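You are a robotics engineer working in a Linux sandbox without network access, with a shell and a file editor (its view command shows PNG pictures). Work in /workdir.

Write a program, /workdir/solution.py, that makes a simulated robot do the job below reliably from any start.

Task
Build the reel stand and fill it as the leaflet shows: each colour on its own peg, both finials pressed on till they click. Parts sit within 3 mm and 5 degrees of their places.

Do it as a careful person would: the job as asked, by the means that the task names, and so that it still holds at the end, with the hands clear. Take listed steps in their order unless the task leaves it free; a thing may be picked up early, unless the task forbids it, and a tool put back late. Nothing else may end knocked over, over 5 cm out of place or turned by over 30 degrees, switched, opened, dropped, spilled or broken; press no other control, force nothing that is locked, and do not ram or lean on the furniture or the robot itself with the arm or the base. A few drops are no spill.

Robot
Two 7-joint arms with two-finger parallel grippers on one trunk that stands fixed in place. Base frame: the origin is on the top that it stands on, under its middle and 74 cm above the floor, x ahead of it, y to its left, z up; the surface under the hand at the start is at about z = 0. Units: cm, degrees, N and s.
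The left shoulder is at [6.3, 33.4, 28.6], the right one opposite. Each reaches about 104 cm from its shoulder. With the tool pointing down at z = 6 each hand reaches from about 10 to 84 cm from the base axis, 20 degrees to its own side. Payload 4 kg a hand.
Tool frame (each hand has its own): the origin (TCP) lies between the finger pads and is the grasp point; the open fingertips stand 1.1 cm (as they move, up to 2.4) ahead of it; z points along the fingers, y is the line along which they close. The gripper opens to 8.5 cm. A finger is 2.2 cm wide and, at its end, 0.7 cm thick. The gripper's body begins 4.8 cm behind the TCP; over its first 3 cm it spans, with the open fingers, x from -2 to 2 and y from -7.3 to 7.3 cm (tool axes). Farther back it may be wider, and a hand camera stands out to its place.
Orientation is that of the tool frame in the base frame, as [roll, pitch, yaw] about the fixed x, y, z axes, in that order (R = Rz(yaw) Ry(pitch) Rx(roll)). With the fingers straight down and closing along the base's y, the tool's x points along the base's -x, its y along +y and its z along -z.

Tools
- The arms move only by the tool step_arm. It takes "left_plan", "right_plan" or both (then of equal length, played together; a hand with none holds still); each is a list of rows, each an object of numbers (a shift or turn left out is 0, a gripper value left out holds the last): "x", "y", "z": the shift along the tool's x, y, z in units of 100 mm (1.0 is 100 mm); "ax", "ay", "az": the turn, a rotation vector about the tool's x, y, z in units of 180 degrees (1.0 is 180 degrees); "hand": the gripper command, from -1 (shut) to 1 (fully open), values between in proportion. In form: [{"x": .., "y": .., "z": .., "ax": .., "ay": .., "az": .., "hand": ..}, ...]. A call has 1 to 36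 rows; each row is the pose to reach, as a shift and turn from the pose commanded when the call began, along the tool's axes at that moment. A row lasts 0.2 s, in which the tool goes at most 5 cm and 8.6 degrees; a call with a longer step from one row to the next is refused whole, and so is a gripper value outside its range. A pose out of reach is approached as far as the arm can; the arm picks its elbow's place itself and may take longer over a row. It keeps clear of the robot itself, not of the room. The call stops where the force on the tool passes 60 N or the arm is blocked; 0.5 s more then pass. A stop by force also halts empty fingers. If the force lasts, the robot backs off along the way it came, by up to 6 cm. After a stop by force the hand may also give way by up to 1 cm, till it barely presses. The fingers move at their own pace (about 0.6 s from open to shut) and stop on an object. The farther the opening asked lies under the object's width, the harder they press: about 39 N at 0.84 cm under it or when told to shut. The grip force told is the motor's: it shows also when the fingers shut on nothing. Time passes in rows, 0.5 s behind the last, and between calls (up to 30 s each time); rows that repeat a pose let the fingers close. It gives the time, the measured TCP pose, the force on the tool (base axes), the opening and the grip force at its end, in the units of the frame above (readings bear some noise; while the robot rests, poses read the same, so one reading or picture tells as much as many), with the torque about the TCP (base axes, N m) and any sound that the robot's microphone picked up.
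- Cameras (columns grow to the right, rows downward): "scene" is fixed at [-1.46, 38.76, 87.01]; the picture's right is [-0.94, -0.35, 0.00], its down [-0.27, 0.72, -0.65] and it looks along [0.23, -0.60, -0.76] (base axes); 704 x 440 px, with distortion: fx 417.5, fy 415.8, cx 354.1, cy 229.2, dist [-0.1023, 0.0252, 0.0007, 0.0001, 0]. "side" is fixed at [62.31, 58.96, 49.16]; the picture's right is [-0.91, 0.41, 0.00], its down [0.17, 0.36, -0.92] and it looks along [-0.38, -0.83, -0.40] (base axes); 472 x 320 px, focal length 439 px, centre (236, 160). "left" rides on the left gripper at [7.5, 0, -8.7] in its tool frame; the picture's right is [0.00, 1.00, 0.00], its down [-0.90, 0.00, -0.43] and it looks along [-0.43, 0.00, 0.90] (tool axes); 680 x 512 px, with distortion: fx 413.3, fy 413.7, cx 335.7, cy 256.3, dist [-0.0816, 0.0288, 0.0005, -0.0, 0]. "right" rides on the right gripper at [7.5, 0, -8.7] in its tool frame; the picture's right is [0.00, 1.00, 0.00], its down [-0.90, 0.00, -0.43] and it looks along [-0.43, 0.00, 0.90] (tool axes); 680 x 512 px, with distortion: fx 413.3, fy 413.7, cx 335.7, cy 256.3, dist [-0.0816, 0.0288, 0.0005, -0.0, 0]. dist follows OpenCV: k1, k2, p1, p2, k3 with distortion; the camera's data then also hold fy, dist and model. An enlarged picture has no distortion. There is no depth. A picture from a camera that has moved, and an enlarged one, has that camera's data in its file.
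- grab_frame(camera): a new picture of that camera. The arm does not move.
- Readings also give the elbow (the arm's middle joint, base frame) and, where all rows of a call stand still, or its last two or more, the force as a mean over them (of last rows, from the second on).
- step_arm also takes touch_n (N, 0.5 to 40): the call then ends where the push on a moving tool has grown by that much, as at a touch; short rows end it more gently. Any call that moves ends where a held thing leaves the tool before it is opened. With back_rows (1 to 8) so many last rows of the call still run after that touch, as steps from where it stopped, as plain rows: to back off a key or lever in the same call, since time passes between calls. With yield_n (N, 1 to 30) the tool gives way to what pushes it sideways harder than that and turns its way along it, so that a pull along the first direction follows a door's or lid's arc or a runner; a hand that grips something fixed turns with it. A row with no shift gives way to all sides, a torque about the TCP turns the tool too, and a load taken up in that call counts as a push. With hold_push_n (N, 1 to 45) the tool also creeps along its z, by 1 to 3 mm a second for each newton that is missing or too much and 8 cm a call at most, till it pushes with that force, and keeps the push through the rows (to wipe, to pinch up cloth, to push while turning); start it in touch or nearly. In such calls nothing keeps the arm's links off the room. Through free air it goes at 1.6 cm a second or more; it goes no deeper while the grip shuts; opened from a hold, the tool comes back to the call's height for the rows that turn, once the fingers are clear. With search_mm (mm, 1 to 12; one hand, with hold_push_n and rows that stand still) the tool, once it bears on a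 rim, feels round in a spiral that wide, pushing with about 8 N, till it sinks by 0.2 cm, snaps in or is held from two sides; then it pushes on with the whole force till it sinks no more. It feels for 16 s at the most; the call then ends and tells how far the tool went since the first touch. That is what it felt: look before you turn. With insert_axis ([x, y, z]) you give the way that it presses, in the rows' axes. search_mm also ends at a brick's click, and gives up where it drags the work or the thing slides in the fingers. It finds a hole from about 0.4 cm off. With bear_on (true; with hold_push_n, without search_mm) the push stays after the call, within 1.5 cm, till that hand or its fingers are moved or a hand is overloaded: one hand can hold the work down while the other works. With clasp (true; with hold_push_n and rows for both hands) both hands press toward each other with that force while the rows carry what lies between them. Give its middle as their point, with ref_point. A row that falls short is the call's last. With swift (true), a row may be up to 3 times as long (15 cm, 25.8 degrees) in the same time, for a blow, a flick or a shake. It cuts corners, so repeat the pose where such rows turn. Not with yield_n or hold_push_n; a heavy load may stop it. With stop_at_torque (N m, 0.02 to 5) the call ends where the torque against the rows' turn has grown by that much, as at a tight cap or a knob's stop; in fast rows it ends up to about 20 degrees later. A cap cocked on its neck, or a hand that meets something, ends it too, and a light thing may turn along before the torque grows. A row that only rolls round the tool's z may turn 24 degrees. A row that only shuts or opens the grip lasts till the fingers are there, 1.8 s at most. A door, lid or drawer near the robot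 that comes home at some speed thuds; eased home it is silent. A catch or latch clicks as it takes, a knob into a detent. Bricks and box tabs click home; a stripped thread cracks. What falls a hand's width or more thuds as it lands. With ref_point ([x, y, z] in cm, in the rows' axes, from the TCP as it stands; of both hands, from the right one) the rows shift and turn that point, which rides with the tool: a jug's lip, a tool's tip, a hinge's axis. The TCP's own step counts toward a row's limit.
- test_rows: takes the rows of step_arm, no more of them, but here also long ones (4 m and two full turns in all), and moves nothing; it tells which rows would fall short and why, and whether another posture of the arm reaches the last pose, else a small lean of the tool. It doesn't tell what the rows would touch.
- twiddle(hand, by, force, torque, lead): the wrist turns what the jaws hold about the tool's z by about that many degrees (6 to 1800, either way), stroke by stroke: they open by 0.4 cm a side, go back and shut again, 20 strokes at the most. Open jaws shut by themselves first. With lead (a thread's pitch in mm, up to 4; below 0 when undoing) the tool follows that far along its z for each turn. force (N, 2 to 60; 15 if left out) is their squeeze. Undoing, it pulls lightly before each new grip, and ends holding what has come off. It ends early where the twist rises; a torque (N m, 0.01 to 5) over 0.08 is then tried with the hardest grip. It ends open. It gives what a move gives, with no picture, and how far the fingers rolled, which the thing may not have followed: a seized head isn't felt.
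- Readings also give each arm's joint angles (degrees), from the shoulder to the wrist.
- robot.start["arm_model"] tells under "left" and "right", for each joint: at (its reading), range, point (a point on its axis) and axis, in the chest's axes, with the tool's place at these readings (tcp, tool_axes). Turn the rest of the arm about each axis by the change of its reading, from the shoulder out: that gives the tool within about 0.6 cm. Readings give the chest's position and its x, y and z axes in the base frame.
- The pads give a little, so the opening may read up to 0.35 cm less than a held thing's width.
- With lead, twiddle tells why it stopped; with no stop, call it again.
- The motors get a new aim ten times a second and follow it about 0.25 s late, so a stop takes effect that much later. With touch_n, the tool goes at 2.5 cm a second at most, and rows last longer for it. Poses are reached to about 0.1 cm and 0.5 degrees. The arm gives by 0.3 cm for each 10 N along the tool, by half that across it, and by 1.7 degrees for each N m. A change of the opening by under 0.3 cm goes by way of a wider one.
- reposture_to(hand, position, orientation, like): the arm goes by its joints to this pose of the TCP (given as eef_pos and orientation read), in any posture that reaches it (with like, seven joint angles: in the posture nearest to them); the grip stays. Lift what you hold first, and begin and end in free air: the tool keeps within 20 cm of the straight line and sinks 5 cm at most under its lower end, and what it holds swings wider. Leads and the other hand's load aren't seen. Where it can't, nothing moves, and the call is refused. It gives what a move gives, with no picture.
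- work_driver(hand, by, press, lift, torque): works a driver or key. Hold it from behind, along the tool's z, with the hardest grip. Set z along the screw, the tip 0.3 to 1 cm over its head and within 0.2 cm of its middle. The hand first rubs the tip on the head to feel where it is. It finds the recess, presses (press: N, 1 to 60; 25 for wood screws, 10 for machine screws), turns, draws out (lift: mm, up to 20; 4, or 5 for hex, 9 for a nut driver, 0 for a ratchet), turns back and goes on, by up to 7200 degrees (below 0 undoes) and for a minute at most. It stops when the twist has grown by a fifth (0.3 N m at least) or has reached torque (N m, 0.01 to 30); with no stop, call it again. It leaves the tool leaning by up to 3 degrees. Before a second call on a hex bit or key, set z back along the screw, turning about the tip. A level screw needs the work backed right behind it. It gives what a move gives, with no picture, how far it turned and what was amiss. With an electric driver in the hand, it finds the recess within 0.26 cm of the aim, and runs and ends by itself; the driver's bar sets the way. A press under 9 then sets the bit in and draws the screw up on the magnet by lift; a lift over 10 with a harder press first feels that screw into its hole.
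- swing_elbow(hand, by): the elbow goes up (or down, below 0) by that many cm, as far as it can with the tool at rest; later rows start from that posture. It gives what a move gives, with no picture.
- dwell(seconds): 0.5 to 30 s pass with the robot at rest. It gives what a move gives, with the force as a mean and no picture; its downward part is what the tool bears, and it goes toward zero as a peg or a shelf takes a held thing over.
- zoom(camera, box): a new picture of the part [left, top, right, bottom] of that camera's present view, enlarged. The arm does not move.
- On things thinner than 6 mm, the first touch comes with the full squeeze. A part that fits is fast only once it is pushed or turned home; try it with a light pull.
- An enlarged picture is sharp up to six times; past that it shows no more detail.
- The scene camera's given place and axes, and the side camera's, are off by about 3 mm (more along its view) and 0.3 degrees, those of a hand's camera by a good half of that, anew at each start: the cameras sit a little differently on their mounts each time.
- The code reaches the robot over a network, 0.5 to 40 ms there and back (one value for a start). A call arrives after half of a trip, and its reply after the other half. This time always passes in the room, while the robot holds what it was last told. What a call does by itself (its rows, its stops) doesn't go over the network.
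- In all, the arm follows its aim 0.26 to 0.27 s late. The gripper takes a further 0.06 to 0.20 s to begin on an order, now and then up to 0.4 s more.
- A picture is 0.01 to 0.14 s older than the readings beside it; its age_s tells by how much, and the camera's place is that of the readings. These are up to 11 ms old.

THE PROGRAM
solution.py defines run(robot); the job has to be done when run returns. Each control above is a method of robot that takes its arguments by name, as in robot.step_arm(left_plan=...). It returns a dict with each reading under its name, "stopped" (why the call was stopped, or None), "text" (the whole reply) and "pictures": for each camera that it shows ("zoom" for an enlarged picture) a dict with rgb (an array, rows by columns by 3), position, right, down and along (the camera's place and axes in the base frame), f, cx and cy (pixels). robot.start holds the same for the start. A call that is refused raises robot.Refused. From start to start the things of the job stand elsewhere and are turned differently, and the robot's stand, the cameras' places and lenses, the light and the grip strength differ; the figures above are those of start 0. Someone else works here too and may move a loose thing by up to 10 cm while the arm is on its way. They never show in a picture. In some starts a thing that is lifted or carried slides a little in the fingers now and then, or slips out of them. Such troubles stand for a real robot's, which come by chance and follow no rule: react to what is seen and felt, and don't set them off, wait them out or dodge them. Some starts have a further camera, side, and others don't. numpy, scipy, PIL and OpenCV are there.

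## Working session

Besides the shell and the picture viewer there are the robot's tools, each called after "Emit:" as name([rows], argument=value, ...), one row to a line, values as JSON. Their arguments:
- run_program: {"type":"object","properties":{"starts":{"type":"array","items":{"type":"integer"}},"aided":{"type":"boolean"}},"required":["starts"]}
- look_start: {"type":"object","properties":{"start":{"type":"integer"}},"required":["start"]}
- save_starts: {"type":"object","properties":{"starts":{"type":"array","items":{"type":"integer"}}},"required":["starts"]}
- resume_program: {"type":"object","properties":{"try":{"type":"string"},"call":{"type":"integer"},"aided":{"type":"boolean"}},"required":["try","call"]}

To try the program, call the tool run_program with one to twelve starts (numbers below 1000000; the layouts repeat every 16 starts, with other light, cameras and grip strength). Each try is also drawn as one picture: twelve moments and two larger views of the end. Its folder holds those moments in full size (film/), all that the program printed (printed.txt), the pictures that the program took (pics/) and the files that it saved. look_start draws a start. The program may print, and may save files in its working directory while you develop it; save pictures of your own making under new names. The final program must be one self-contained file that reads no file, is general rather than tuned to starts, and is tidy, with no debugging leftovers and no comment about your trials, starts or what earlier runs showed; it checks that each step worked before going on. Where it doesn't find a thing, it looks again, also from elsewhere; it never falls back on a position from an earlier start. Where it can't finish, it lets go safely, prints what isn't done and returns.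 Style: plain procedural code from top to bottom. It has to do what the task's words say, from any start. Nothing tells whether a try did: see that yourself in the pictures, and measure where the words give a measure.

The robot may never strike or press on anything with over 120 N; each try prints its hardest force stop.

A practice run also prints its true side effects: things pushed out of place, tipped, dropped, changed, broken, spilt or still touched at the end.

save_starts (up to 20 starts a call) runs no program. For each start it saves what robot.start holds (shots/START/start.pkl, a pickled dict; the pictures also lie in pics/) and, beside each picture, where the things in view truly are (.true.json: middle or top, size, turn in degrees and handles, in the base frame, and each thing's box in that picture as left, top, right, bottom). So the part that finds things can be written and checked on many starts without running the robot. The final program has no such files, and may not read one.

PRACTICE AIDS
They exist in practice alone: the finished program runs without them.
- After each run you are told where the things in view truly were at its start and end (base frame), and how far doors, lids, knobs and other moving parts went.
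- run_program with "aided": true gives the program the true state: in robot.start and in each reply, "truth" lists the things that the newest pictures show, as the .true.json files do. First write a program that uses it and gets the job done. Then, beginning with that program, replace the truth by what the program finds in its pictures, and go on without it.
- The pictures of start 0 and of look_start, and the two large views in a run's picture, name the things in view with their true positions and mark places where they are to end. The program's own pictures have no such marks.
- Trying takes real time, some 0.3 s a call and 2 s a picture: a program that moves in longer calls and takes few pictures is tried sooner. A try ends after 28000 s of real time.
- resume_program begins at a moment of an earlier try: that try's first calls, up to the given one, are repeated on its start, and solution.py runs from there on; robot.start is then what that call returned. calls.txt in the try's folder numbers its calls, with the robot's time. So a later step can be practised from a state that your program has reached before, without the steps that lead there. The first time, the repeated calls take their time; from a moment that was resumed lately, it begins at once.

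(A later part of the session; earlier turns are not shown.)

```bash
cd /workdir && cat src/15* src/30*
```

```text
# ------------------------------------------------------------------------------------------ parts
# A solid is (middle, half sizes, 1 for an upright cylinder or 0 for a box). An edge sample is (point,
# direction, radius, shade): with a radius it stands for the outline of a round thing about that point,
# and its shade tells which side is the lighter one, if that is known.
# The stand's x runs to the right and its y to the back, as seen from its front.

# The reels in the leaflet's order, by rows from the top left, each with its label's tint: the logarithms
# of red over green, of blue over green, and of its brightness over that of the reel's white rim.
TINTS = {"red": (0.96, -0.04, -0.66), "orange": (0.62, -0.68, -0.46), "yellow": (0.18, -1.02, -0.3),
         "green": (-0.49, -0.43, -0.68), "teal": (-0.73, -0.03, -0.53), "blue": (-0.16, 0.54, -0.64),
         "purple": (0.39, 0.55, -0.54), "pink": (0.45, 0.12, -0.15), "white": (0.05, -0.06, 0.0),
         "grey": (0.05, -0.06, -0.3), "brown": (0.36, -0.29, -0.78), "black": (0.05, -0.06, -1.0)}
SLOT_X, SLOT_FLOOR, BASE_TOP = 10.5, 1.0, 1.8
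STEPS = ((4.0, 7.6), (-1.0, 5.1), (-6.0, 2.6))
POST_Y, POST_TOP, PIN_TOP, PIN_LENGTH = 7.5, 13.55, 16.8, 1.6
PEGS_X = (-6.9, -2.3, 2.3, 6.9)
RAIL_TOP, PEG_TOP, BAR_TOP, REEL_TOP, REEL_RADIUS = 1.2, 4.4, 2.2, 4.4, 1.45


def box(x0, x1, y0, y1, z0, z1):
    return [(x0 + x1) / 2, (y0 + y1) / 2, (z0 + z1) / 2, (x1 - x0) / 2, (y1 - y0) / 2, (z1 - z0) / 2, 0]


def cylinder(x, y, radius, z0, z1):
    return [x, y, (z0 + z1) / 2, radius, radius, (z1 - z0) / 2, 1]


def line(a, b, spacing=0.4, radius=0.0, shade=0):
    a, b = np.array(a, float), np.array(b, float)
    count = max(2, int(round(np.linalg.norm(b - a) / spacing)))
    return np.array([[*a + (i + 0.5) / count * (b - a), *unit(b - a), radius, shade] for i in range(count)])


def oblong(x0, x1, y0, y1, z, shade=0):
    corners = [(x0, y0, z), (x1, y0, z), (x1, y1, z), (x0, y1, z)]
    return np.vstack([line(corners[i - 1], corners[i], 0.5 if size > 6 else 0.25, shade=shade)
                      for i, size in enumerate((y1 - y0, x1 - x0) * 2)])


def ring(x, y, z, radius, count, shade=0, bulge=0.0):
    return np.array([[x + radius * np.cos(a), y + radius * np.sin(a), z, -np.sin(a), np.cos(a), 0, bulge, shade]
                     for a in np.arange(count) * 2 * np.pi / count])


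def rod(x, y, radius, z0, z1):
    return np.vstack([line((x, y, z0), (x, y, z1), 0.25, side * radius) for side in (-1, 1)])


def peg(x, y, radius, z0, z1):
    return np.vstack([rod(x, y, radius, z0, z1 - 0.2), ring(x, y, z0, radius, 8), ring(x, y, z1, radius - 0.1, 8)])


def ball(z, radius, count):
    slopes, angles = np.linspace(-0.95, 0.95, count), 2.39996 * np.arange(count)
    return np.array([[0, 0, z, np.sqrt(1 - s * s) * np.cos(a), np.sqrt(1 - s * s) * np.sin(a), s, radius, 0]
                     for s, a in zip(slopes, angles)])


def both_faces(edges, top):
    """These edges of a part, and their like on its underside."""
    return np.vstack([edges, edges * [1, 1, -1, 1, 1, 1, 1, -1] + [0, 0, top, 0, 0, 0, 0, 0]])


def slat(half, top):
    face = [oblong(-11.99, 11.99, -half, half, top)] + [ring(x, 0, top, 0.365, 12, -1) for x in (-SLOT_X, SLOT_X)]
    return np.vstack([both_faces(np.vstack(face), top)]
                     + [line((x, y, 0), (x, y, top)) for x in (-11.99, 11.99) for y in (-half, half)])


SOLIDS = {
    "base": np.array([box(-12.5, 12.5, -9.7, 9.7, 0, BASE_TOP)]),
    "leaflet": np.array([box(x + 0.6, 16, -20.9, 20.9, 0, 1.73 * x + 1) for x in np.arange(0, 15.5, 1.25)]),
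    "cheek": np.array([box(-0.885, 0.885, y - 2.5, 8.5, 0, z) for y, z in STEPS]
                      + [box(-0.885, 0.885, 6.5, 8.5, 0, POST_TOP), cylinder(0, POST_Y, 0.3, POST_TOP, PIN_TOP - 0.15)]
                      + [cylinder(0, y, 0.3, z, z + PIN_LENGTH - 0.15) for y, z in STEPS]),
    "rail": np.array([box(-12, 12, -1.8, 1.8, 0, RAIL_TOP)]
                     + [cylinder(x, 0, 0.275, RAIL_TOP, PEG_TOP - 0.15) for x in PEGS_X]),
    "bar": np.array([box(-12, 12, -0.9, 0.9, 0, BAR_TOP)]),
    "reel": np.array([cylinder(0, 0, 1.37, 0, REEL_TOP)] + [cylinder(0, 0, 1.43, z, z + 0.22) for z in (0, REEL_TOP - 0.22)]),
    "finial": np.array([cylinder(0, 0, 0.89, 0, 2.4), cylinder(0, 0, 1.06, 1.55, 2.05), cylinder(0, 0, 0.5, 2.3, 2.77)]),
}
PROFILE = ([(8.5, 0), (-8.5, 0)] + [(y + end, z) for y, z in STEPS[::-1] for end in (-2.5, 2.5)]
           + [(6.5, POST_TOP), (8.5, POST_TOP)])
EDGES = {
    "base": np.vstack([oblong(-12.47, 12.47, -9.67, 9.67, BASE_TOP, 1)]
                      + [oblong(x - 0.98, x + 0.98, -8.57, 8.57, BASE_TOP, -1) for x in (-SLOT_X, SLOT_X)]),
    "leaflet": np.vstack([line((0, -21, 0.2), (0, 21, 0.2), 0.6, shade=-1)]
                         + [line((0, y, 0.2), (9, y, 15.8), 0.8) for y in (-21, 21)]),
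    "cheek": np.vstack([line((x, *PROFILE[i - 1]), (x, *PROFILE[i])) for i in range(10) for x in (-0.875, 0.875)]
                       + [line((-0.8, *PROFILE[i]), (0.8, *PROFILE[i]), 0.25) for i in (0, 1, 2, 4, 6, 8, 9)]
                       + [peg(0, y, 0.3, z, z + PIN_LENGTH) for y, z in STEPS] + [peg(0, POST_Y, 0.3, POST_TOP, PIN_TOP)]),
    "rail": np.vstack([slat(1.79, RAIL_TOP)] + [peg(x, 0, 0.275, RAIL_TOP, PEG_TOP) for x in PEGS_X]),
    "bar": slat(0.89, BAR_TOP),
    "reel": np.vstack([ring(0, 0, z, 1.29, 40, 1, 0.17) for z in (0.1, REEL_TOP - 0.1)] + [rod(0, 0, 1.375, 0.5, 3.9)]
                      + [both_faces(ring(0, 0, z, radius, count, shade), REEL_TOP) for z, radius, count, shade in
                         ((REEL_TOP, 1.33, 20, -1), (REEL_TOP, 0.515, 12, 1), (REEL_TOP, 0.37, 16, -1), (0.33, 1.38, 28, -1))]),
    "finial": np.vstack([ball(1.8, 1.09, 60), ring(0, 0, 0, 0.89, 32), rod(0, 0, 0.9, 0.1, 1.1)]),
}
# The edges of the fully open fingers, in the tool's frame.
FINGER_EDGES = np.vstack([line((x0, side * y0, z0), (x1, side * y1, z1), 0.1) for side in (-1, 1)
                          for x0, x1, y0, y1, z0, z1 in
                          ((1.06, 1.06, 4.42, 4.88, 0.838, 0.838), (1.06, 1.06, 4.5, 4.88, -2.577, -2.577),
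                           (1.06, 1.06, 4.95, 4.95, -2.4, 0.7), (-1.06, -1.06, 4.241, 4.241, -2.3, 0.6),
                           (-0.7, 0.7, 4.286, 4.286, 1.19, 1.19))])

COUNTS = {"base": 1, "leaflet": 1, "cheek": 2, "rail": 3, "bar": 1, "reel": 12, "finial": 2}
ROUND = ("reel", "finial")
# The moves that leave a part looking the same.
SPINS = [turn(z=spin) for spin in range(0, 360, 15)]
TWINS = {"cheek": np.array(SPINS[:1]), "rail": np.array(SPINS[::12]), "bar": np.array(SPINS[::12]), "finial": np.array(SPINS),
         "reel": np.array(SPINS + [shift(z=REEL_TOP) @ turn(x=180) @ spin for spin in SPINS])}


def fill(solids):
    """Balls (middle, radius) that fill these solids."""
    balls = []
    for solid in solids:
        radius = solid[3:6].min()
        spans = [np.linspace(radius - half, half - radius, int(np.ceil((half - radius) / max(0.7, radius / 2))) + 1)
                 for half in solid[3:6]]
        offsets = np.stack(np.meshgrid(*spans), -1).reshape(-1, 3)
        balls += [[*solid[:3] + offset, radius] for offset in offsets
                  if not solid[6] or np.hypot(*offset[:2]) + radius < solid[3] + 0.01]
    return np.array(balls)


BALLS = {kind: fill(solids) for kind, solids in SOLIDS.items()}
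BALLS["finial"] = np.array([[0, 0, 0.89, 0.89], [0, 0, 1.8, 1.09]])


def resting(kind, attitude, level=0.0):
    """The pose of a part that is turned like this, with its middle over the origin and its lowest point at this level."""
    middles, corners = carry(attitude, BALLS[kind][:, :3]), carry(attitude, EDGES[kind][:, :3])
    x, y, _ = (middles.min(0) + middles.max(0)) / 2
    return shift(-x, -y, level - min(corners[:, 2].min(), (middles[:, 2] - BALLS[kind][:, 3]).min())) @ attitude


def misfit(kind, pose, goal):
    """How far any point of a part at this pose is from where it would be at the goal."""
    points = BALLS[kind][:, :3]
    return min(np.linalg.norm(carry(pose @ twin, points) - carry(goal, points), axis=1).max() for twin in TWINS[kind])
# ------------------------------------------------------------------------------------------ pictures


def make_view(hand, picture):
    told = shift(*picture["position"])
    told[:3, :3] = Rotation.from_matrix(np.c_[picture["right"], picture["down"], picture["along"]]).as_matrix()
    view = {"hand": hand, "rgb": np.ascontiguousarray(picture["rgb"], np.uint8), "told": told,
            "focal": np.array([picture["f"], picture.get("fy", picture["f"])]),
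            "middle": np.array([picture["cx"], picture["cy"]]), "dist": np.array(picture.get("dist", np.zeros(5)), float),
            "opening": ARMS[hand]["opening"], "other_arm": arm_balls(OTHER[hand])}
    return calibrated(view)


def calibrated(view):
    arm = ARMS[view["hand"]]
    view["camera"] = shift(*arm["offset"]) @ view["told"] @ arm["mount"]
    view["tool"] = shift(*arm["offset"]) @ view["told"] @ inverse(MOUNT)
    view["edges"] = None
    return view


def look(robot, hand):
    """A picture of this hand's camera, once the arm is at rest."""
    note(robot.dwell(seconds=0.5))
    view = make_view(hand, robot.grab_frame(camera=hand)["pictures"][hand])
    ARMS[hand]["bias"] = ARMS[hand]["reading"][:3, 3] - view["tool"][:3, 3]
    return view


def to_pixels(view, points):
    """Pixels of points given in the camera's frame."""
    depth = np.maximum(points[..., 2], 0.01)
    x, y = np.clip(points[..., 0] / depth, -3, 3), np.clip(points[..., 1] / depth, -3, 3)
    k1, k2, p1, p2, k3 = view["dist"]
    square = np.minimum(x * x + y * y, 1.6)
    gain = 1 + square * (k1 + square * (k2 + square * k3))
    return np.stack([x * gain + 2 * p1 * x * y + p2 * (square + 2 * x * x),
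                     y * gain + p1 * (square + 2 * y * y) + 2 * p2 * x * y], -1) * view["focal"] + view["middle"]


def project(view, points):
    return to_pixels(view, carry(inverse(view["camera"]), points))


def rays_through(view, pixels):
    lens = np.array([[view["focal"][0], 0, view["middle"][0]], [0, view["focal"][1], view["middle"][1]], [0, 0, 1]])
    flat = cv2.undistortPoints(np.vstack([pixels, [0, 0]]).astype(float)[:, None], lens, view["dist"])[:-1, 0]
    return np.c_[flat, np.ones(len(flat))] @ view["camera"][:3, :3].T


def in_picture(view, pixels, border=4):
    height, width = view["rgb"].shape[:2]
    return (pixels >= border).all(-1) & (pixels < np.array([width, height]) - 1 - border).all(-1)


def sample(image, pixels, method=cv2.INTER_LINEAR):
    grid = pixels.reshape(-1, pixels.shape[-2], 2).astype(np.float32)
    values = cv2.remap(image, grid, None, method, borderMode=cv2.BORDER_REPLICATE)
    return values.reshape(pixels.shape[:-1] + image.shape[2:]).astype(np.float32)


def behind_solids(eye, points, pose, solids, margin):
    """Which points these solids, grown by the margin, hide from the eye."""
    back = inverse(pose)
    start = carry(back, points)
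    ray = carry(back, eye) - start
    ray = np.where(np.abs(ray) < 1e-9, 1e-9, ray)
    hidden = np.zeros(len(points), bool)
    for solid in solids:
        offset, half = start - solid[:3], solid[3:6] + margin
        bounds = np.stack([(-half - offset) / ray, (half - offset) / ray])
        enter, leave = bounds.min(0).max(1), bounds.max(0).min(1)
        if solid[6]:
            a, b = (ray[:, :2] ** 2).sum(1), (ray[:, :2] * offset[:, :2]).sum(1)
            root = np.sqrt(np.maximum(b * b - a * ((offset[:, :2] ** 2).sum(1) - half[0] ** 2), 0))
            enter, leave = np.maximum(enter, (-b - root) / a), np.minimum(leave, (-b + root) / a)
        hidden |= np.maximum(enter, 0) < np.minimum(leave, 1)
    return hidden


def behind_balls(eye, points, balls):
    ray, middles = points - eye, balls[:, :3] - eye
    along, square = ray @ middles.T, (ray ** 2).sum(1)[:, None]
    share = np.clip(along / square, 0, 1)
    return ((middles ** 2).sum(1) - 2 * share * along + share ** 2 * square < balls[:, 3] ** 2).any(1)


def unhidden(eye, points, others, margin):
    """Which points none of these bodies hides from the eye."""
    shown = np.ones(len(points), bool)
    rays = unit(points - eye)
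    for pose, solids in others:
        middles = carry(pose, solids[:, :3]) - eye
        middle = middles.mean(0)
        size = (np.linalg.norm(middles - middle, axis=1) + np.linalg.norm(solids[:, 3:6] + margin, axis=1)).max()
        near = shown & (middle @ middle - (rays @ middle) ** 2 < size ** 2)
        if near.any():
            shown[near] = ~behind_solids(eye, points[near], pose, solids, margin)
    return shown


def in_sight(view, points, others, margin=0.04):
    """Which points lie in the picture and behind neither the robot nor the other bodies."""
    eye = view["camera"][:3, 3]
    fingers = carried_balls(view["tool"], finger_balls(view["opening"]) + [0, 0, 0, 0.13])
    shown = in_picture(view, project(view, points))
    shown[shown] = unhidden(eye, points[shown], others, margin) & unhidden(eye, points[shown], [(np.eye(4), TRUNK)], -0.5)
    shown[shown] = ~behind_balls(eye, points[shown], np.vstack([fingers, view["other_arm"]]))
    return shown


# ------------------------------------------------------------------------------------------ fitting edges


def edge_points(edges, pose):
    """Points and directions of edge samples in a camera's frame, given the part's pose in that frame."""
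    points, directions = carry(pose, edges[:, :3]), edges[:, 3:6] @ pose[:3, :3].T
    return points + edges[:, 6:7] * unit(np.cross(points, directions)), directions


def facing(edges, eye):
    """The edge samples with those of rounded rims turned to face this eye, given in the part's frame."""
    below = (edges[:, 6] != 0) & (edges[:, 5] == 0) & (edges[:, 2] > eye[2])
    return np.where(below[:, None], edges * [1, 1, 1, -1, -1, -1, 1, 1], edges)


def shown_edges(view, kind, pose, others):
    """The edge samples of a part that this view should show."""
    eye = view["camera"][:3, 3]
    edges = facing(EDGES[kind], carry(inverse(pose), eye))
    points, directions = edge_points(edges, inverse(view["camera"]) @ pose)
    sideways = np.abs((unit(points) * directions).sum(1)) < 0.975
    points = carry(view["camera"], points)
    return edges[sideways & in_sight(view, points, others) & unhidden(eye, points, [(pose, SOLIDS[kind])], -0.02)]


def find_edges(view, edges, pose, reach):
    """For each sample the picture's edge within reach (pixels): its pixel, its normal and its strength."""
    points, directions = edge_points(edges, pose)
    pixels = to_pixels(view, points)
    along = unit(to_pixels(view, points + 0.01 * directions) - pixels)
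    normals = np.c_[along[:, 1], -along[:, 0]]
    steps = np.arange(-np.ceil(reach) - 1.5, np.ceil(reach) + 1.6, 0.5)
    grid = pixels[:, None] + steps[None, :, None] * normals[:, None]
    profile = sum(sample(view["rgb"], grid + side * along[:, None], cv2.INTER_CUBIC)
                  for side in (-1.5, -0.5, 0.5, 1.5)) / 4 + 10
    # An edge lies where the light itself changes fastest; its strength is judged as the eye would.
    slope, contrast = (profile[:, 3:] ** power - profile[:, :-3] ** power for power in (2.2, 0.5))
    slope, steps = np.linalg.norm(slope, axis=2) * (edges[:, 7:8] * slope.sum(2) >= 0), steps[4:-1] - 0.75
    before, peak, after = slope[:, :-2], slope[:, 1:-1], slope[:, 2:]
    strength = np.linalg.norm(contrast[:, 1:-1], axis=2) * (peak >= before) * (peak > after)
    rows, best = np.arange(len(edges)), (np.minimum(strength, 2.5) / (1 + (steps / reach) ** 2)).argmax(1)
    before, peak, after = before[rows, best], peak[rows, best], after[rows, best]
    offsets = steps[best] + 0.25 * np.clip((after - before) / (2 * peak - before - after + 1e-6), -1, 1)
    return pixels + offsets[:, None] * normals, normals, strength[rows, best]


def fit_edges(sightings, spread, reaches):
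    """Finds the numbers (near zero, by spread) that lay edges best on pictures.

    A sighting is (view, edges, function from the numbers to the edges' pose in the camera's frame); reaches
    are the distances in cm over which edges are sought, round by round. Gives the numbers, their
    uncertainty, the share of the samples that lie on an edge, and the count of samples.
    """
    sightings = [sighting for sighting in sightings if len(sighting[1])]
    spread = np.array(spread, float)
    free = np.flatnonzero(spread)
    numbers, doubt = np.zeros(len(spread)), spread.copy()
    if not sightings:
        return numbers, doubt, 0.0, 0
    scales = [view["focal"][0] / np.median(carry(place(numbers), edges[:, :3])[:, 2]) for view, edges, place in sightings]
    for reach in reaches:
        found = [find_edges(view, edges, place(numbers), max(2.0, reach * scale))
                 for (view, edges, place), scale in zip(sightings, scales)]

        def misses(values):
            return np.concatenate([((to_pixels(view, edge_points(edges, place(values))[0]) - pixels) * normals).sum(1)
                                   for (view, edges, place), (pixels, normals, _) in zip(sightings, found)])

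        trust = np.clip((np.concatenate([strength for _, _, strength in found]) - 0.2) / 0.6, 0, 1)
        scale = np.concatenate([np.full(len(edges), s) for (_, edges, _), s in zip(sightings, scales)])
        miss = misses(numbers)
        slopes = np.stack([(misses(numbers + 1e-3 * np.eye(len(spread))[i]) - miss) / 1e-3 for i in free], 1)
        noise, change = np.maximum(0.6, 0.02 * scale), np.zeros(len(free))
        for narrowing in (1, 0.5, 0.3, 0.2, 0.2):
            width = np.maximum(noise, narrowing * reach * scale)
            weights = trust / (1 + ((miss + slopes @ change) / width) ** 2) ** 1.5 / noise ** 2
            normal = slopes.T @ (slopes * weights[:, None]) + np.diag(spread[free] ** -2.0)
            change = -np.linalg.solve(normal, slopes.T @ (weights * miss) + numbers[free] / spread[free] ** 2)
        numbers[free] += change
    doubt[free] = np.sqrt(np.diag(np.linalg.inv(normal)))
    hits = trust * (np.abs(misses(numbers)) < np.maximum(1.0, 0.06 * scale))
    return numbers, doubt, hits.mean(), len(hits)


def nudged(pose, numbers, pivot):
    """The pose shifted and turned along the axes of the pivot frame."""
    return pivot @ shift(*numbers[:3]) @ turn(*numbers[3:6]) @ inverse(pivot) @ pose


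def fit_parts(views, parts, others, pivot, spread, reaches):
    """Fits parts (kind, pose) that move as one. Gives their motion, and the rest as fit_edges does."""
    motion = np.eye(4)
    for rounds in (reaches, reaches[-2:]):
        sightings = []
        for view in views:
            back = inverse(view["camera"])
            for kind, pose in parts:
                mates = [(motion @ place, SOLIDS[mate]) for mate, place in parts if place is not pose]
                sightings.append((view, shown_edges(view, kind, motion @ pose, others + mates),
                                  lambda numbers, back=back, pose=motion @ pose, pivot=motion @ pivot:
                                  back @ nudged(pose, numbers, pivot)))
        numbers, doubt, share, count = fit_edges(sightings, spread, rounds)
        motion = nudged(motion, numbers, motion @ pivot)
    return motion, doubt, share, count
```

```bash
cd /workdir && cat src/40*
```

```text
# ------------------------------------------------------------------------------------------ finding parts

CELL, BINS, SAMPLES = 0.25, 24, 60
LEAST_SHARE = {"base": 0.4, "leaflet": 0.6, "cheek": 0.6, "rail": 0.65, "bar": 0.7, "reel": 0.52, "finial": 0.72}
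YAWS = {"base": range(0, 180, 2), "leaflet": range(-40, 41), "cheek": range(0, 360, 3), "rail": range(0, 360, 2),
        "bar": range(0, 360, 2), "reel": range(0, 360, 12), "finial": range(0, 360, 15)}
# The ways in which a fallen part may be turned, lying or leaning on something.
TUMBLES = {"cheek": [turn(x=lean) @ turn(y=roll) for roll in range(-108, 109, 9) for lean in (0, -7, 7, -14, 14)],
           "rail": [turn(y=lean) @ turn(x=roll) for roll in range(-120, 121, 30) for lean in range(0, 36, 5)],
           "bar": [turn(y=lean) @ turn(x=roll) for roll in range(0, 180, 30) for lean in range(0, 56, 5)],
           "reel": [turn(y=lean) for lean in range(0, 91, 15)],
           "finial": [turn(y=lean) for lean in (0, 28, 56, 84, 112, 140)]}
# How high up it may have come to rest.
TOP_LEVELS = {"cheek": 4, "rail": 11, "bar": 18, "reel": 15, "finial": 18}


def on_level(eyes, rays, z):
    return eyes + rays * (z - eyes[..., 2:]) / rays[..., 2:]


def sliding(kind, pose):
    """The pivot and the spread of a fit in which a part may slide and turn on what it rests on."""
    spins = kind in ROUND and abs(pose[2, 2]) > 0.99
    return shift(*pose[:3, 3]), np.array([1.0, 1.0, 0.0, 0.0, 0.0, 0.0 if spins else 10.0])


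def floating(kind, pose):
    """The pivot and the spread of a fit in which a part may move in every way."""
    return pose @ shift(*BALLS[kind][:, :3].mean(0)), np.array([1.0, 1.0, 1.0, 15.0, 15.0, 0.0 if kind in ROUND else 15.0])


def upright(pose):
    """Whether a part stands on the table as it was laid out."""
    return pose[2, 2] > 0.9999 and abs(pose[2, 3]) < 0.01


def may_rest(known, kind, pose, slack):
    """Whether a part at this pose bears on the table or on known bodies, and goes through none of them."""
    balls = carried_balls(pose, BALLS[kind])
    distances = np.min([balls[:, 2]] + [distance_to(*body, balls[:, :3]) for body in known], 0)
    return distances.min() > -slack and (distances - balls[:, 3]).min() < 2.3 * slack


def picture_edges(view):
    """For each edge pixel of a picture: the eye, the ray through it, and a ray one pixel farther along the edge."""
    image = cv2.GaussianBlur(np.sqrt(view["rgb"] + np.float32(10)), (0, 0), 0.7)
    across, down = (cv2.Sobel(image, cv2.CV_32F, *order) for order in ((1, 0), (0, 1)))
    rows, columns = np.nonzero(cv2.Canny(np.int16(100 * across), np.int16(100 * down), 130, 220, L2gradient=True))
    slopes = np.stack([across[rows, columns], down[rows, columns]], -1)
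    slope = unit(slopes[np.arange(len(rows)), (slopes ** 2).sum(2).argmax(1)])
    eye, pixels = view["camera"][:3, 3], np.c_[columns, rows]
    rays, ahead = rays_through(view, pixels), rays_through(view, pixels + np.c_[-slope[:, 1], slope[:, 0]])
    keep = unit(rays)[:, 2] < -0.5
    keep[keep] = in_sight(view, on_level(eye, rays[keep], 2), [])
    return np.stack([0 * rays + eye, rays, ahead], 1)[keep]


def open_edges(view, known, z=0.0):
    """The edges in a view as points and directions at this height, apart from those that known bodies would hide."""
    if view["edges"] is None:
        view["edges"] = picture_edges(view)
    points, ahead = (on_level(view["edges"][:, 0], view["edges"][:, i], z) for i in (1, 2))
    eye = view["camera"][:3, 3]
    shown = unhidden(eye, points + 1.5 * unit(points - eye), known, 0.2)
    return points[shown], unit(ahead - points)[shown]


def outline(kind, rest):
    """Points, directions and shades of the edges that a part in this pose shows from above."""
    camera = shift(z=300) @ DOWNWARD
    edges = facing(EDGES[kind], carry(inverse(rest), camera[:3, 3]))
    points, directions = edge_points(edges, inverse(camera) @ rest)
    points, directions = carry(camera, points), directions @ camera[:3, :3].T
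    shown = np.flatnonzero(unhidden(camera[:3, 3], points + [0, 0, 0.6], [(rest, SOLIDS[kind])], 0.06)
                           & (np.abs(directions[:, 2]) < 0.8))
    shown = shown[np.linspace(0, len(shown) - 1, SAMPLES).astype(int)]
    return points[shown], directions[shown], edges[shown, 7] * (rest[2, 2] > 0.9)


def edge_map(views, known, z, corner, size):
    """By direction and by cell of the table, how well these views show an edge at this height (4 at most)."""
    total = np.zeros((BINS, size, size), np.uint8)
    for view in views:
        points, directions = open_edges(view, known, z)
        cells = np.clip(np.round((points[:, :2] - corner) / CELL).astype(int), 0, size - 1)
        grid = np.zeros_like(total)
        for slack in (-0.7, 0, 0.7):
            bins = np.round(bearing(*directions[:, :2].T) * BINS / 360 + slack).astype(int) % BINS
            grid[bins, cells[:, 0], cells[:, 1]] = 1
        total += np.array([cv2.dilate(plane, np.ones((3, 3), np.uint8)) for plane in grid]) + grid
    return np.minimum(total, 4)


def guesses(views, known, kind, rests, area, most):
    """Rough poses of a part in one of these rests within the area (x, y, half width), by how much of its outline shows."""
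    rim, size = int(np.linalg.norm(EDGES[kind][:, :3], axis=1).max() / CELL) + 4, int(2 * area[2] / CELL)
    corner = np.array(area[:2]) - area[2]
    maps, peaks = {}, []
    for rest in rests:
        points, directions, shades = outline(kind, rest)
        keys = [(round(3 * z) / 3, shade != 0) for z, shade in zip(points[:, 2], shades)]
        for z, shaded in set(keys) - set(maps):
            grid = edge_map(views, known, z, corner - rim * CELL, size + 2 * rim)
            maps[z, shaded] = grid if shaded else np.maximum(grid[:BINS // 2], grid[BINS // 2:])
        best, best_yaw = np.zeros((size, size), np.uint8), np.zeros((size, size), np.int16)
        for yaw in [0] if kind in ROUND and rest[2, 2] > 0.99 else YAWS[kind]:
            cells = np.round(carry(turn(z=yaw), points)[:, :2] / CELL).astype(int) + rim
            bins = np.round((bearing(*directions[:, :2].T) + yaw + 180 * (shades < 0)) * BINS / 360).astype(int)
            votes = np.zeros_like(best)
            for (i, j), k, key in zip(cells.tolist(), bins.tolist(), keys):
                votes += maps[key][k % len(maps[key]), i:i + size, j:j + size]
            best_yaw[votes > best] = yaw
            best = np.maximum(best, votes)
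        for _ in range(2 + 3 * most // len(rests)):
            i, j = np.unravel_index(best.argmax(), best.shape)
            peaks.append((int(best[i, j]), shift(*corner + CELL * np.array([i, j])) @ turn(z=best_yaw[i, j]) @ rest))
            cv2.circle(best, (int(j), int(i)), int(1.5 / CELL), 0, -1)
    return [pose for votes, pose in sorted(peaks, key=lambda peak: -peak[0])[:6 * most]
            if votes > 0.6 * SAMPLES and may_rest(known, kind, pose, 0.35 if len(rests) == 1 else 0.8)][:most]


def best_fits(views, known, kind, poses, freedom, wanted):
    """Fits a part from each of these rough poses, and gives the best fits that leave each other room."""
    fits, found = [], []
    for pose in poses:
        motion, doubt, share, count = fit_parts(views, [(kind, pose)], known, *freedom(kind, pose), (0.6, 0.3, 0.15))
        if share > LEAST_SHARE[kind] and count > 35 and doubt[:3].max() < 0.2:
            fits.append((share * count / (count + 0.2 * len(EDGES[kind])), motion @ pose))
    for merit, pose in sorted(fits, key=lambda fit: -fit[0]):
        if len(found) < wanted and may_rest(known + found, kind, pose, 0.35):
            dbg("found", kind, pose[:3, 3], pose[2, :3], float(merit))
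            found.append((pose, SOLIDS[kind]))
    return [pose for pose, _ in found]


def find_standing(views, kind, lost):
    """Where the views show these lost things standing on the table, beside the known bodies."""
    known = bodies() + held_bodies() + WORLD["walls"]
    eyes = np.array([view["camera"][:3, 3] for view in views])
    area = (*eyes[:, :2].mean(0), eyes[:, 2].max() + np.ptp(eyes[:, :2], axis=0).max() / 2)
    if kind == "leaflet":  # Another kit's leaflet may stand farther off; the stand's own is behind its base.
        area = (*stand_pose()[:2, 3] + [22, 0], 26)
    poses = guesses(views, known, kind, [np.eye(4)], area, len(lost) + 6 + 2 * len(views))
    return best_fits(views, known, kind, poses + [thing["pose"] for thing in lost[:2] if upright(thing["pose"])], sliding, len(lost))


def find_fallen(views, kind, lost, near):
    """Where views from several sides show these lost things near this point, however they lie and on whatever."""
    known = bodies() + WORLD["walls"]
    rests = [resting(kind, attitude, level) for attitude in TUMBLES[kind] for level in np.arange(0, TOP_LEVELS[kind], 1.6)]
    poses = guesses(views, known, kind, rests, (*near[:2], 24), 40) + [thing["pose"] for thing in lost]
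    poses = best_fits(views, known, kind, poses, floating, len(lost))
    return [shift(*pose[:2, 3]) @ turn(z=bearing(*pose[:2, 0]))
            if np.abs(carry(pose, EDGES[kind][:, :3])[:, 2] - EDGES[kind][:, 2]).max() < 0.5 else pose for pose in poses]


def find_walls(views):
    """Takes the strongest long line at the back of the table, and that at its right, for the foot of a wall.

    While a wall isn't seen, the arms keep out of all room beyond the parts and their own first places.
    """
    points, directions = (np.concatenate(part) for part in zip(*(open_edges(view, bodies()) for view in views)))
    inside = np.array([pose[:3, 3] for pose, _ in bodies()] + [view["tool"][:3, 3] for view in WORLD["first"].values()])
    WORLD.update(walls=[], bounds=[])
    for heading, nearest in ((0, 62), (-90, 39)):
        local, along = carry(turn(z=-heading), points), carry(turn(z=-heading), directions)
        nearest = max(nearest, carry(turn(z=-heading), inside)[:, 0].max() + 2)
        cells = np.unique(np.round(local[(np.abs(along[:, 0]) < 0.15) & (local[:, 0] > nearest), :2]).astype(int), axis=0)
        lengths = np.bincount(cells[:, 0], minlength=1)
        seen = lengths.max() >= 12
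        distance = np.flatnonzero(lengths >= 0.7 * lengths.max())[0] - 0.5 if seen else nearest + 4
        dbg("wall", heading, distance, lengths.max())
        WORLD["walls" if seen else "bounds"].append((turn(z=heading), np.array([box(distance, 200, -150, 150, -10, 150)])))


def tint_of(views, pose):
    """The tint of the label of the reel at this pose, which is the same at both ends."""
    spokes = np.stack([ring(0, 0, REEL_TOP, r, 24)[:, :3] for r in (0.8, 0.95, 1.1, 1.33, 1.37, 1.4, 1.43)], 1)
    tints = []
    for view in views:
        for end in (pose, pose @ shift(z=REEL_TOP) @ DOWNWARD):
            shown = in_sight(view, carry(end, spokes[:, -1] + [0, 0, 0.1]), bodies())
            if shown.sum() >= 6 and angle_between(end[:3, 2], view["camera"][:3, 3] - carry(end, [0, 0, REEL_TOP])) < 75:
                pixels = project(view, carry(end, spokes[shown]))
                colours = np.log(np.maximum(sample(view["rgb"], pixels, cv2.INTER_CUBIC), 0) + 5)
                label, rim = np.median(colours[:, :3], (0, 1)), np.median(colours[:, 3:].max(1), 0)
                tints.append([label[0] - label[1], label[2] - label[1], (label - rim).mean()])
    return np.median(tints, 0) if tints else None


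def things_of(kind, *states):
    return [thing for thing in THINGS if thing["kind"] == kind and (not states or thing["state"] in states)]


def claim(views, kinds=tuple(COUNTS), fallen_near=None):
    """Finds in these views what it can of the things whose place isn't known."""
    for kind in kinds:
        lost = things_of(kind, "lost")
        if not lost:
            continue
        poses = find_standing(views, kind, lost) if fallen_near is None else find_fallen(views, kind, lost, fallen_near)
        tints = [tint_of(views, pose) if kind == "reel" else np.zeros(3) for pose in poses]
        costs = [[(0.3 if thing["tint"] is None or tint is None else np.linalg.norm(thing["tint"] - tint))
                  + 0.002 * gap_between(thing["pose"], pose) for pose, tint in zip(poses, tints)] for thing in lost]
        for i, j in zip(*linear_sum_assignment(np.reshape(costs, (len(lost), len(poses))))):
            if lost[i]["tint"] is None:
                lost[i]["tint"] = tints[j]
            if lost[i]["tint"] is not None:
                lost[i].update(pose=poses[j], state="loose", searches=0)


def calibrate(views, things):
    """Finds how each camera sits on its hand, and each arm on the table, from the fingers and these things."""
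    sightings = []
    for view in views:
        first = 9 * list(SIDES).index(view["hand"])

        def mount(numbers, first=first):
            return shift(*numbers[first + 3:first + 6]) @ turn(*numbers[first + 6:first + 9])

        if view["opening"] > FULL_OPENING - 0.1:
            sightings.append((view, FINGER_EDGES, lambda numbers, mount=mount: inverse(MOUNT @ mount(numbers))))
        for i, thing in enumerate(things):
            def place(numbers, view=view, first=first, mount=mount, at=18 + 3 * i, pose=thing["pose"]):
                camera = shift(*numbers[first:first + 3]) @ view["told"] @ mount(numbers)
                return inverse(camera) @ shift(*numbers[at:at + 2]) @ swung(pose, numbers[at + 2])

            sightings.append((view, shown_edges(view, thing["kind"], thing["pose"], bodies([thing])), place))
    spread = [0.1, 0.1, 0.1, 0.15, 0.15, 0.25, 0.2, 0.2, 0.2] * 2 + [1, 1, 3] * len(things)
    numbers, _, share, _ = fit_edges(sightings, spread, (0.4, 0.25, 0.15, 0.08, 0.05))
    dbg("calibration", numbers[:18], share)
    for hand, (offset, slide, tilt) in zip(SIDES, numbers[:18].reshape(2, 3, 3)):
        ARMS[hand].update(offset=offset, mount=shift(*slide) @ turn(*tilt))
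    for thing, (x, y, yaw) in zip(things, numbers[18:].reshape(-1, 3)):
        thing["pose"] = shift(x, y) @ swung(thing["pose"], yaw)
    for view in views:
        calibrated(view)


def see_things(views, wanted, fallen_near=None):
    """Checks the places of the loose things in these views, and after a fall those of the stand's parts too.

    A thing that isn't at its place is sought; if it isn't found, it counts as lost only if it is wanted.
    """
    doubtful = []
    for thing in THINGS[1:]:
        kind, pose, state = thing["kind"], thing["pose"], thing["state"]
        near = [view for view in views if gap_between(pose, view["camera"]) < 1.7 * view["camera"][2, 3]]
        if state == "loose" or state == "placed" and fallen_near is not None:
            pivot, spread = sliding(kind, pose)
            motion, _, share, count = fit_parts(near, [(kind, pose)], bodies([thing]) + held_bodies(), pivot,
                                                0.3 * spread, (0.5, 0.25, 0.1))
            if count > 35 and share < (0.72 if state == "loose" else 0.4):
                dbg("doubtful", kind, pose[:3, 3], float(share), count)
                thing["state"] = "lost"
                doubtful.append((thing, dict(thing, state=state), share))
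            elif count > 35 and state == "loose":
                thing["pose"] = motion @ pose
    claim(views)
    if fallen_near is not None:
        claim(views, TUMBLES, fallen_near)
    for thing, before, share in doubtful:
        missed = before["state"] == "loose" and share < LEAST_SHARE[thing["kind"]] - 0.1
        if thing["state"] == "lost" and not (missed and any(thing is one for one in wanted)):
            thing.update(before)
        elif before["state"] == "placed" and misfit(thing["kind"], thing["pose"], before["pose"]) < 0.8:
            thing.update(before)


def fit_stand(view, pose, slack):
    """Fits the stand's frame as a whole from this rough pose. Gives the share of its edges seen, and its motion."""
    frame = [thing for thing in THINGS if thing["state"] == "placed" and thing["kind"] not in ROUND]
    jump = pose @ inverse(stand_pose())
    motion, doubt, share, count = fit_parts(
        [view], [(thing["kind"], jump @ thing["pose"]) for thing in frame], bodies(frame) + held_bodies(),
        pose, (slack, slack, min(slack / 3, 0.06), 0, 0, 4 * slack), (0.2 + slack, 0.3, 0.15, 0.08))
    dbg("stand", (motion @ pose - stand_pose())[:3, 3], turn_of(motion @ jump)[2], doubt[[0, 1, 2, 5]], float(share), count)
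    return share * (count > 20), motion @ jump


def see_stand(view, slack=0.5, carriers=()):
    """Fits the stand, first within about this slack, and then the carriers on it. False if it isn't in view."""
    share, motion = fit_stand(view, stand_pose(), slack)
    if share < 0.75:
        loose = bodies([thing for thing in THINGS if thing["state"] == "placed"])
        for pose in guesses([view], loose, "base", [np.eye(4)], (*stand_pose()[:2, 3], 13), 5):
            pose = pose @ turn(z=180 * (pose[:3, 0] @ stand_pose()[:3, 0] < 0))
            rival = fit_stand(view, pose, 0.5)
            if rival[0] > max(share + 0.12, 0.65):
                share, motion = rival
    if share < 0.5:
        return False
    arm = ARMS[view["hand"]]
    change = np.clip(arm["offset"][2] - motion[2, 3], -0.3, 0.3) - arm["offset"][2]
    arm.update(offset=arm["offset"] + [0, 0, change], bias=arm["bias"] - [0, 0, change])
    calibrated(view)
    for thing in THINGS:
        if thing["state"] == "placed":
            thing["pose"] = shift(z=-motion[2, 3]) @ motion @ thing["pose"]
    for thing in carriers:
        motion, _, share, count = fit_parts([view], [(thing["kind"], thing["pose"])], bodies([thing]) + held_bodies(),
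                                            thing["pose"], (0.03, 0.03, 0, 0, 0, 0.15), (0.15, 0.08))
        if share > 0.6 and count > 40:
            dbg("carrier", (motion @ thing["pose"] - thing["pose"])[:2, 3], turn_of(motion)[2], float(share), count)
            thing["pose"] = motion @ thing["pose"]
    return True


def see_load(view):
    """Fits where the held part sits in the fingers. False if it isn't seen there.

    Unless the picture plainly shows that it has slid, it keeps the height and the tilt that it had.
    """
    thing, tool = ARMS[view["hand"]]["holds"], view["tool"]
    kind, held, pads, reaches = thing["kind"], tool @ thing["in_hand"], tool @ shift(z=1.4), (0.4, 0.2, 0.1, 0.05)
    motion, _, best_share, count = fit_parts([view], [(kind, held)], bodies(), tool @ thing["footing"],
                                             (0.1, 0.1, 0, 0, 0, 0 if kind in ROUND else 0.5), reaches)
    if count < 15:
        return True
    points, steady, steady_share = shown_edges(view, kind, held, [])[:, :3], motion @ held, best_share
    best = steady
    slides = sorted(((x, z, tilt) for x in (0, 0.7, -0.7) for z in (0, 0.7, 1.4, -0.7) for tilt in (0, 8, -8, 18, -18)),
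                    key=lambda slide: abs(slide[0]) + abs(slide[1]) + abs(slide[2]) / 12)
    for tries, (x, z, tilt) in enumerate(slides[:30]):
        pose = nudged(held, (x, 0, z, 0, tilt, 0), pads)
        motion, _, share, count = fit_parts([view], [(kind, pose)], bodies(), pads, (0.12, 0.1, 0.12, 0.3, 2, 0.5), reaches)
        moved = [np.abs(project(view, carry(motion @ pose, points)) - project(view, carry(old, points))).max()
                 for old in (steady, held)]
        if tries == 0:
            dbg("moved", np.array(moved), float(steady_share), float(share))
        if (moved[0] > 2.5 or moved[1] > 6) and share > (max(best_share, steady_share + 0.1) if tries else best_share - 0.03):
            best_share, best = share, motion @ pose
        if best_share > 0.82 - 0.005 * tries:
            break
    dbg("load", (best - held)[:3, 3], turn_of(inverse(held) @ best), best is not steady, float(best_share), count, tries)
    if best_share > 0.4:
        thing["in_hand"] = inverse(tool) @ best
    return best_share > 0.4
```

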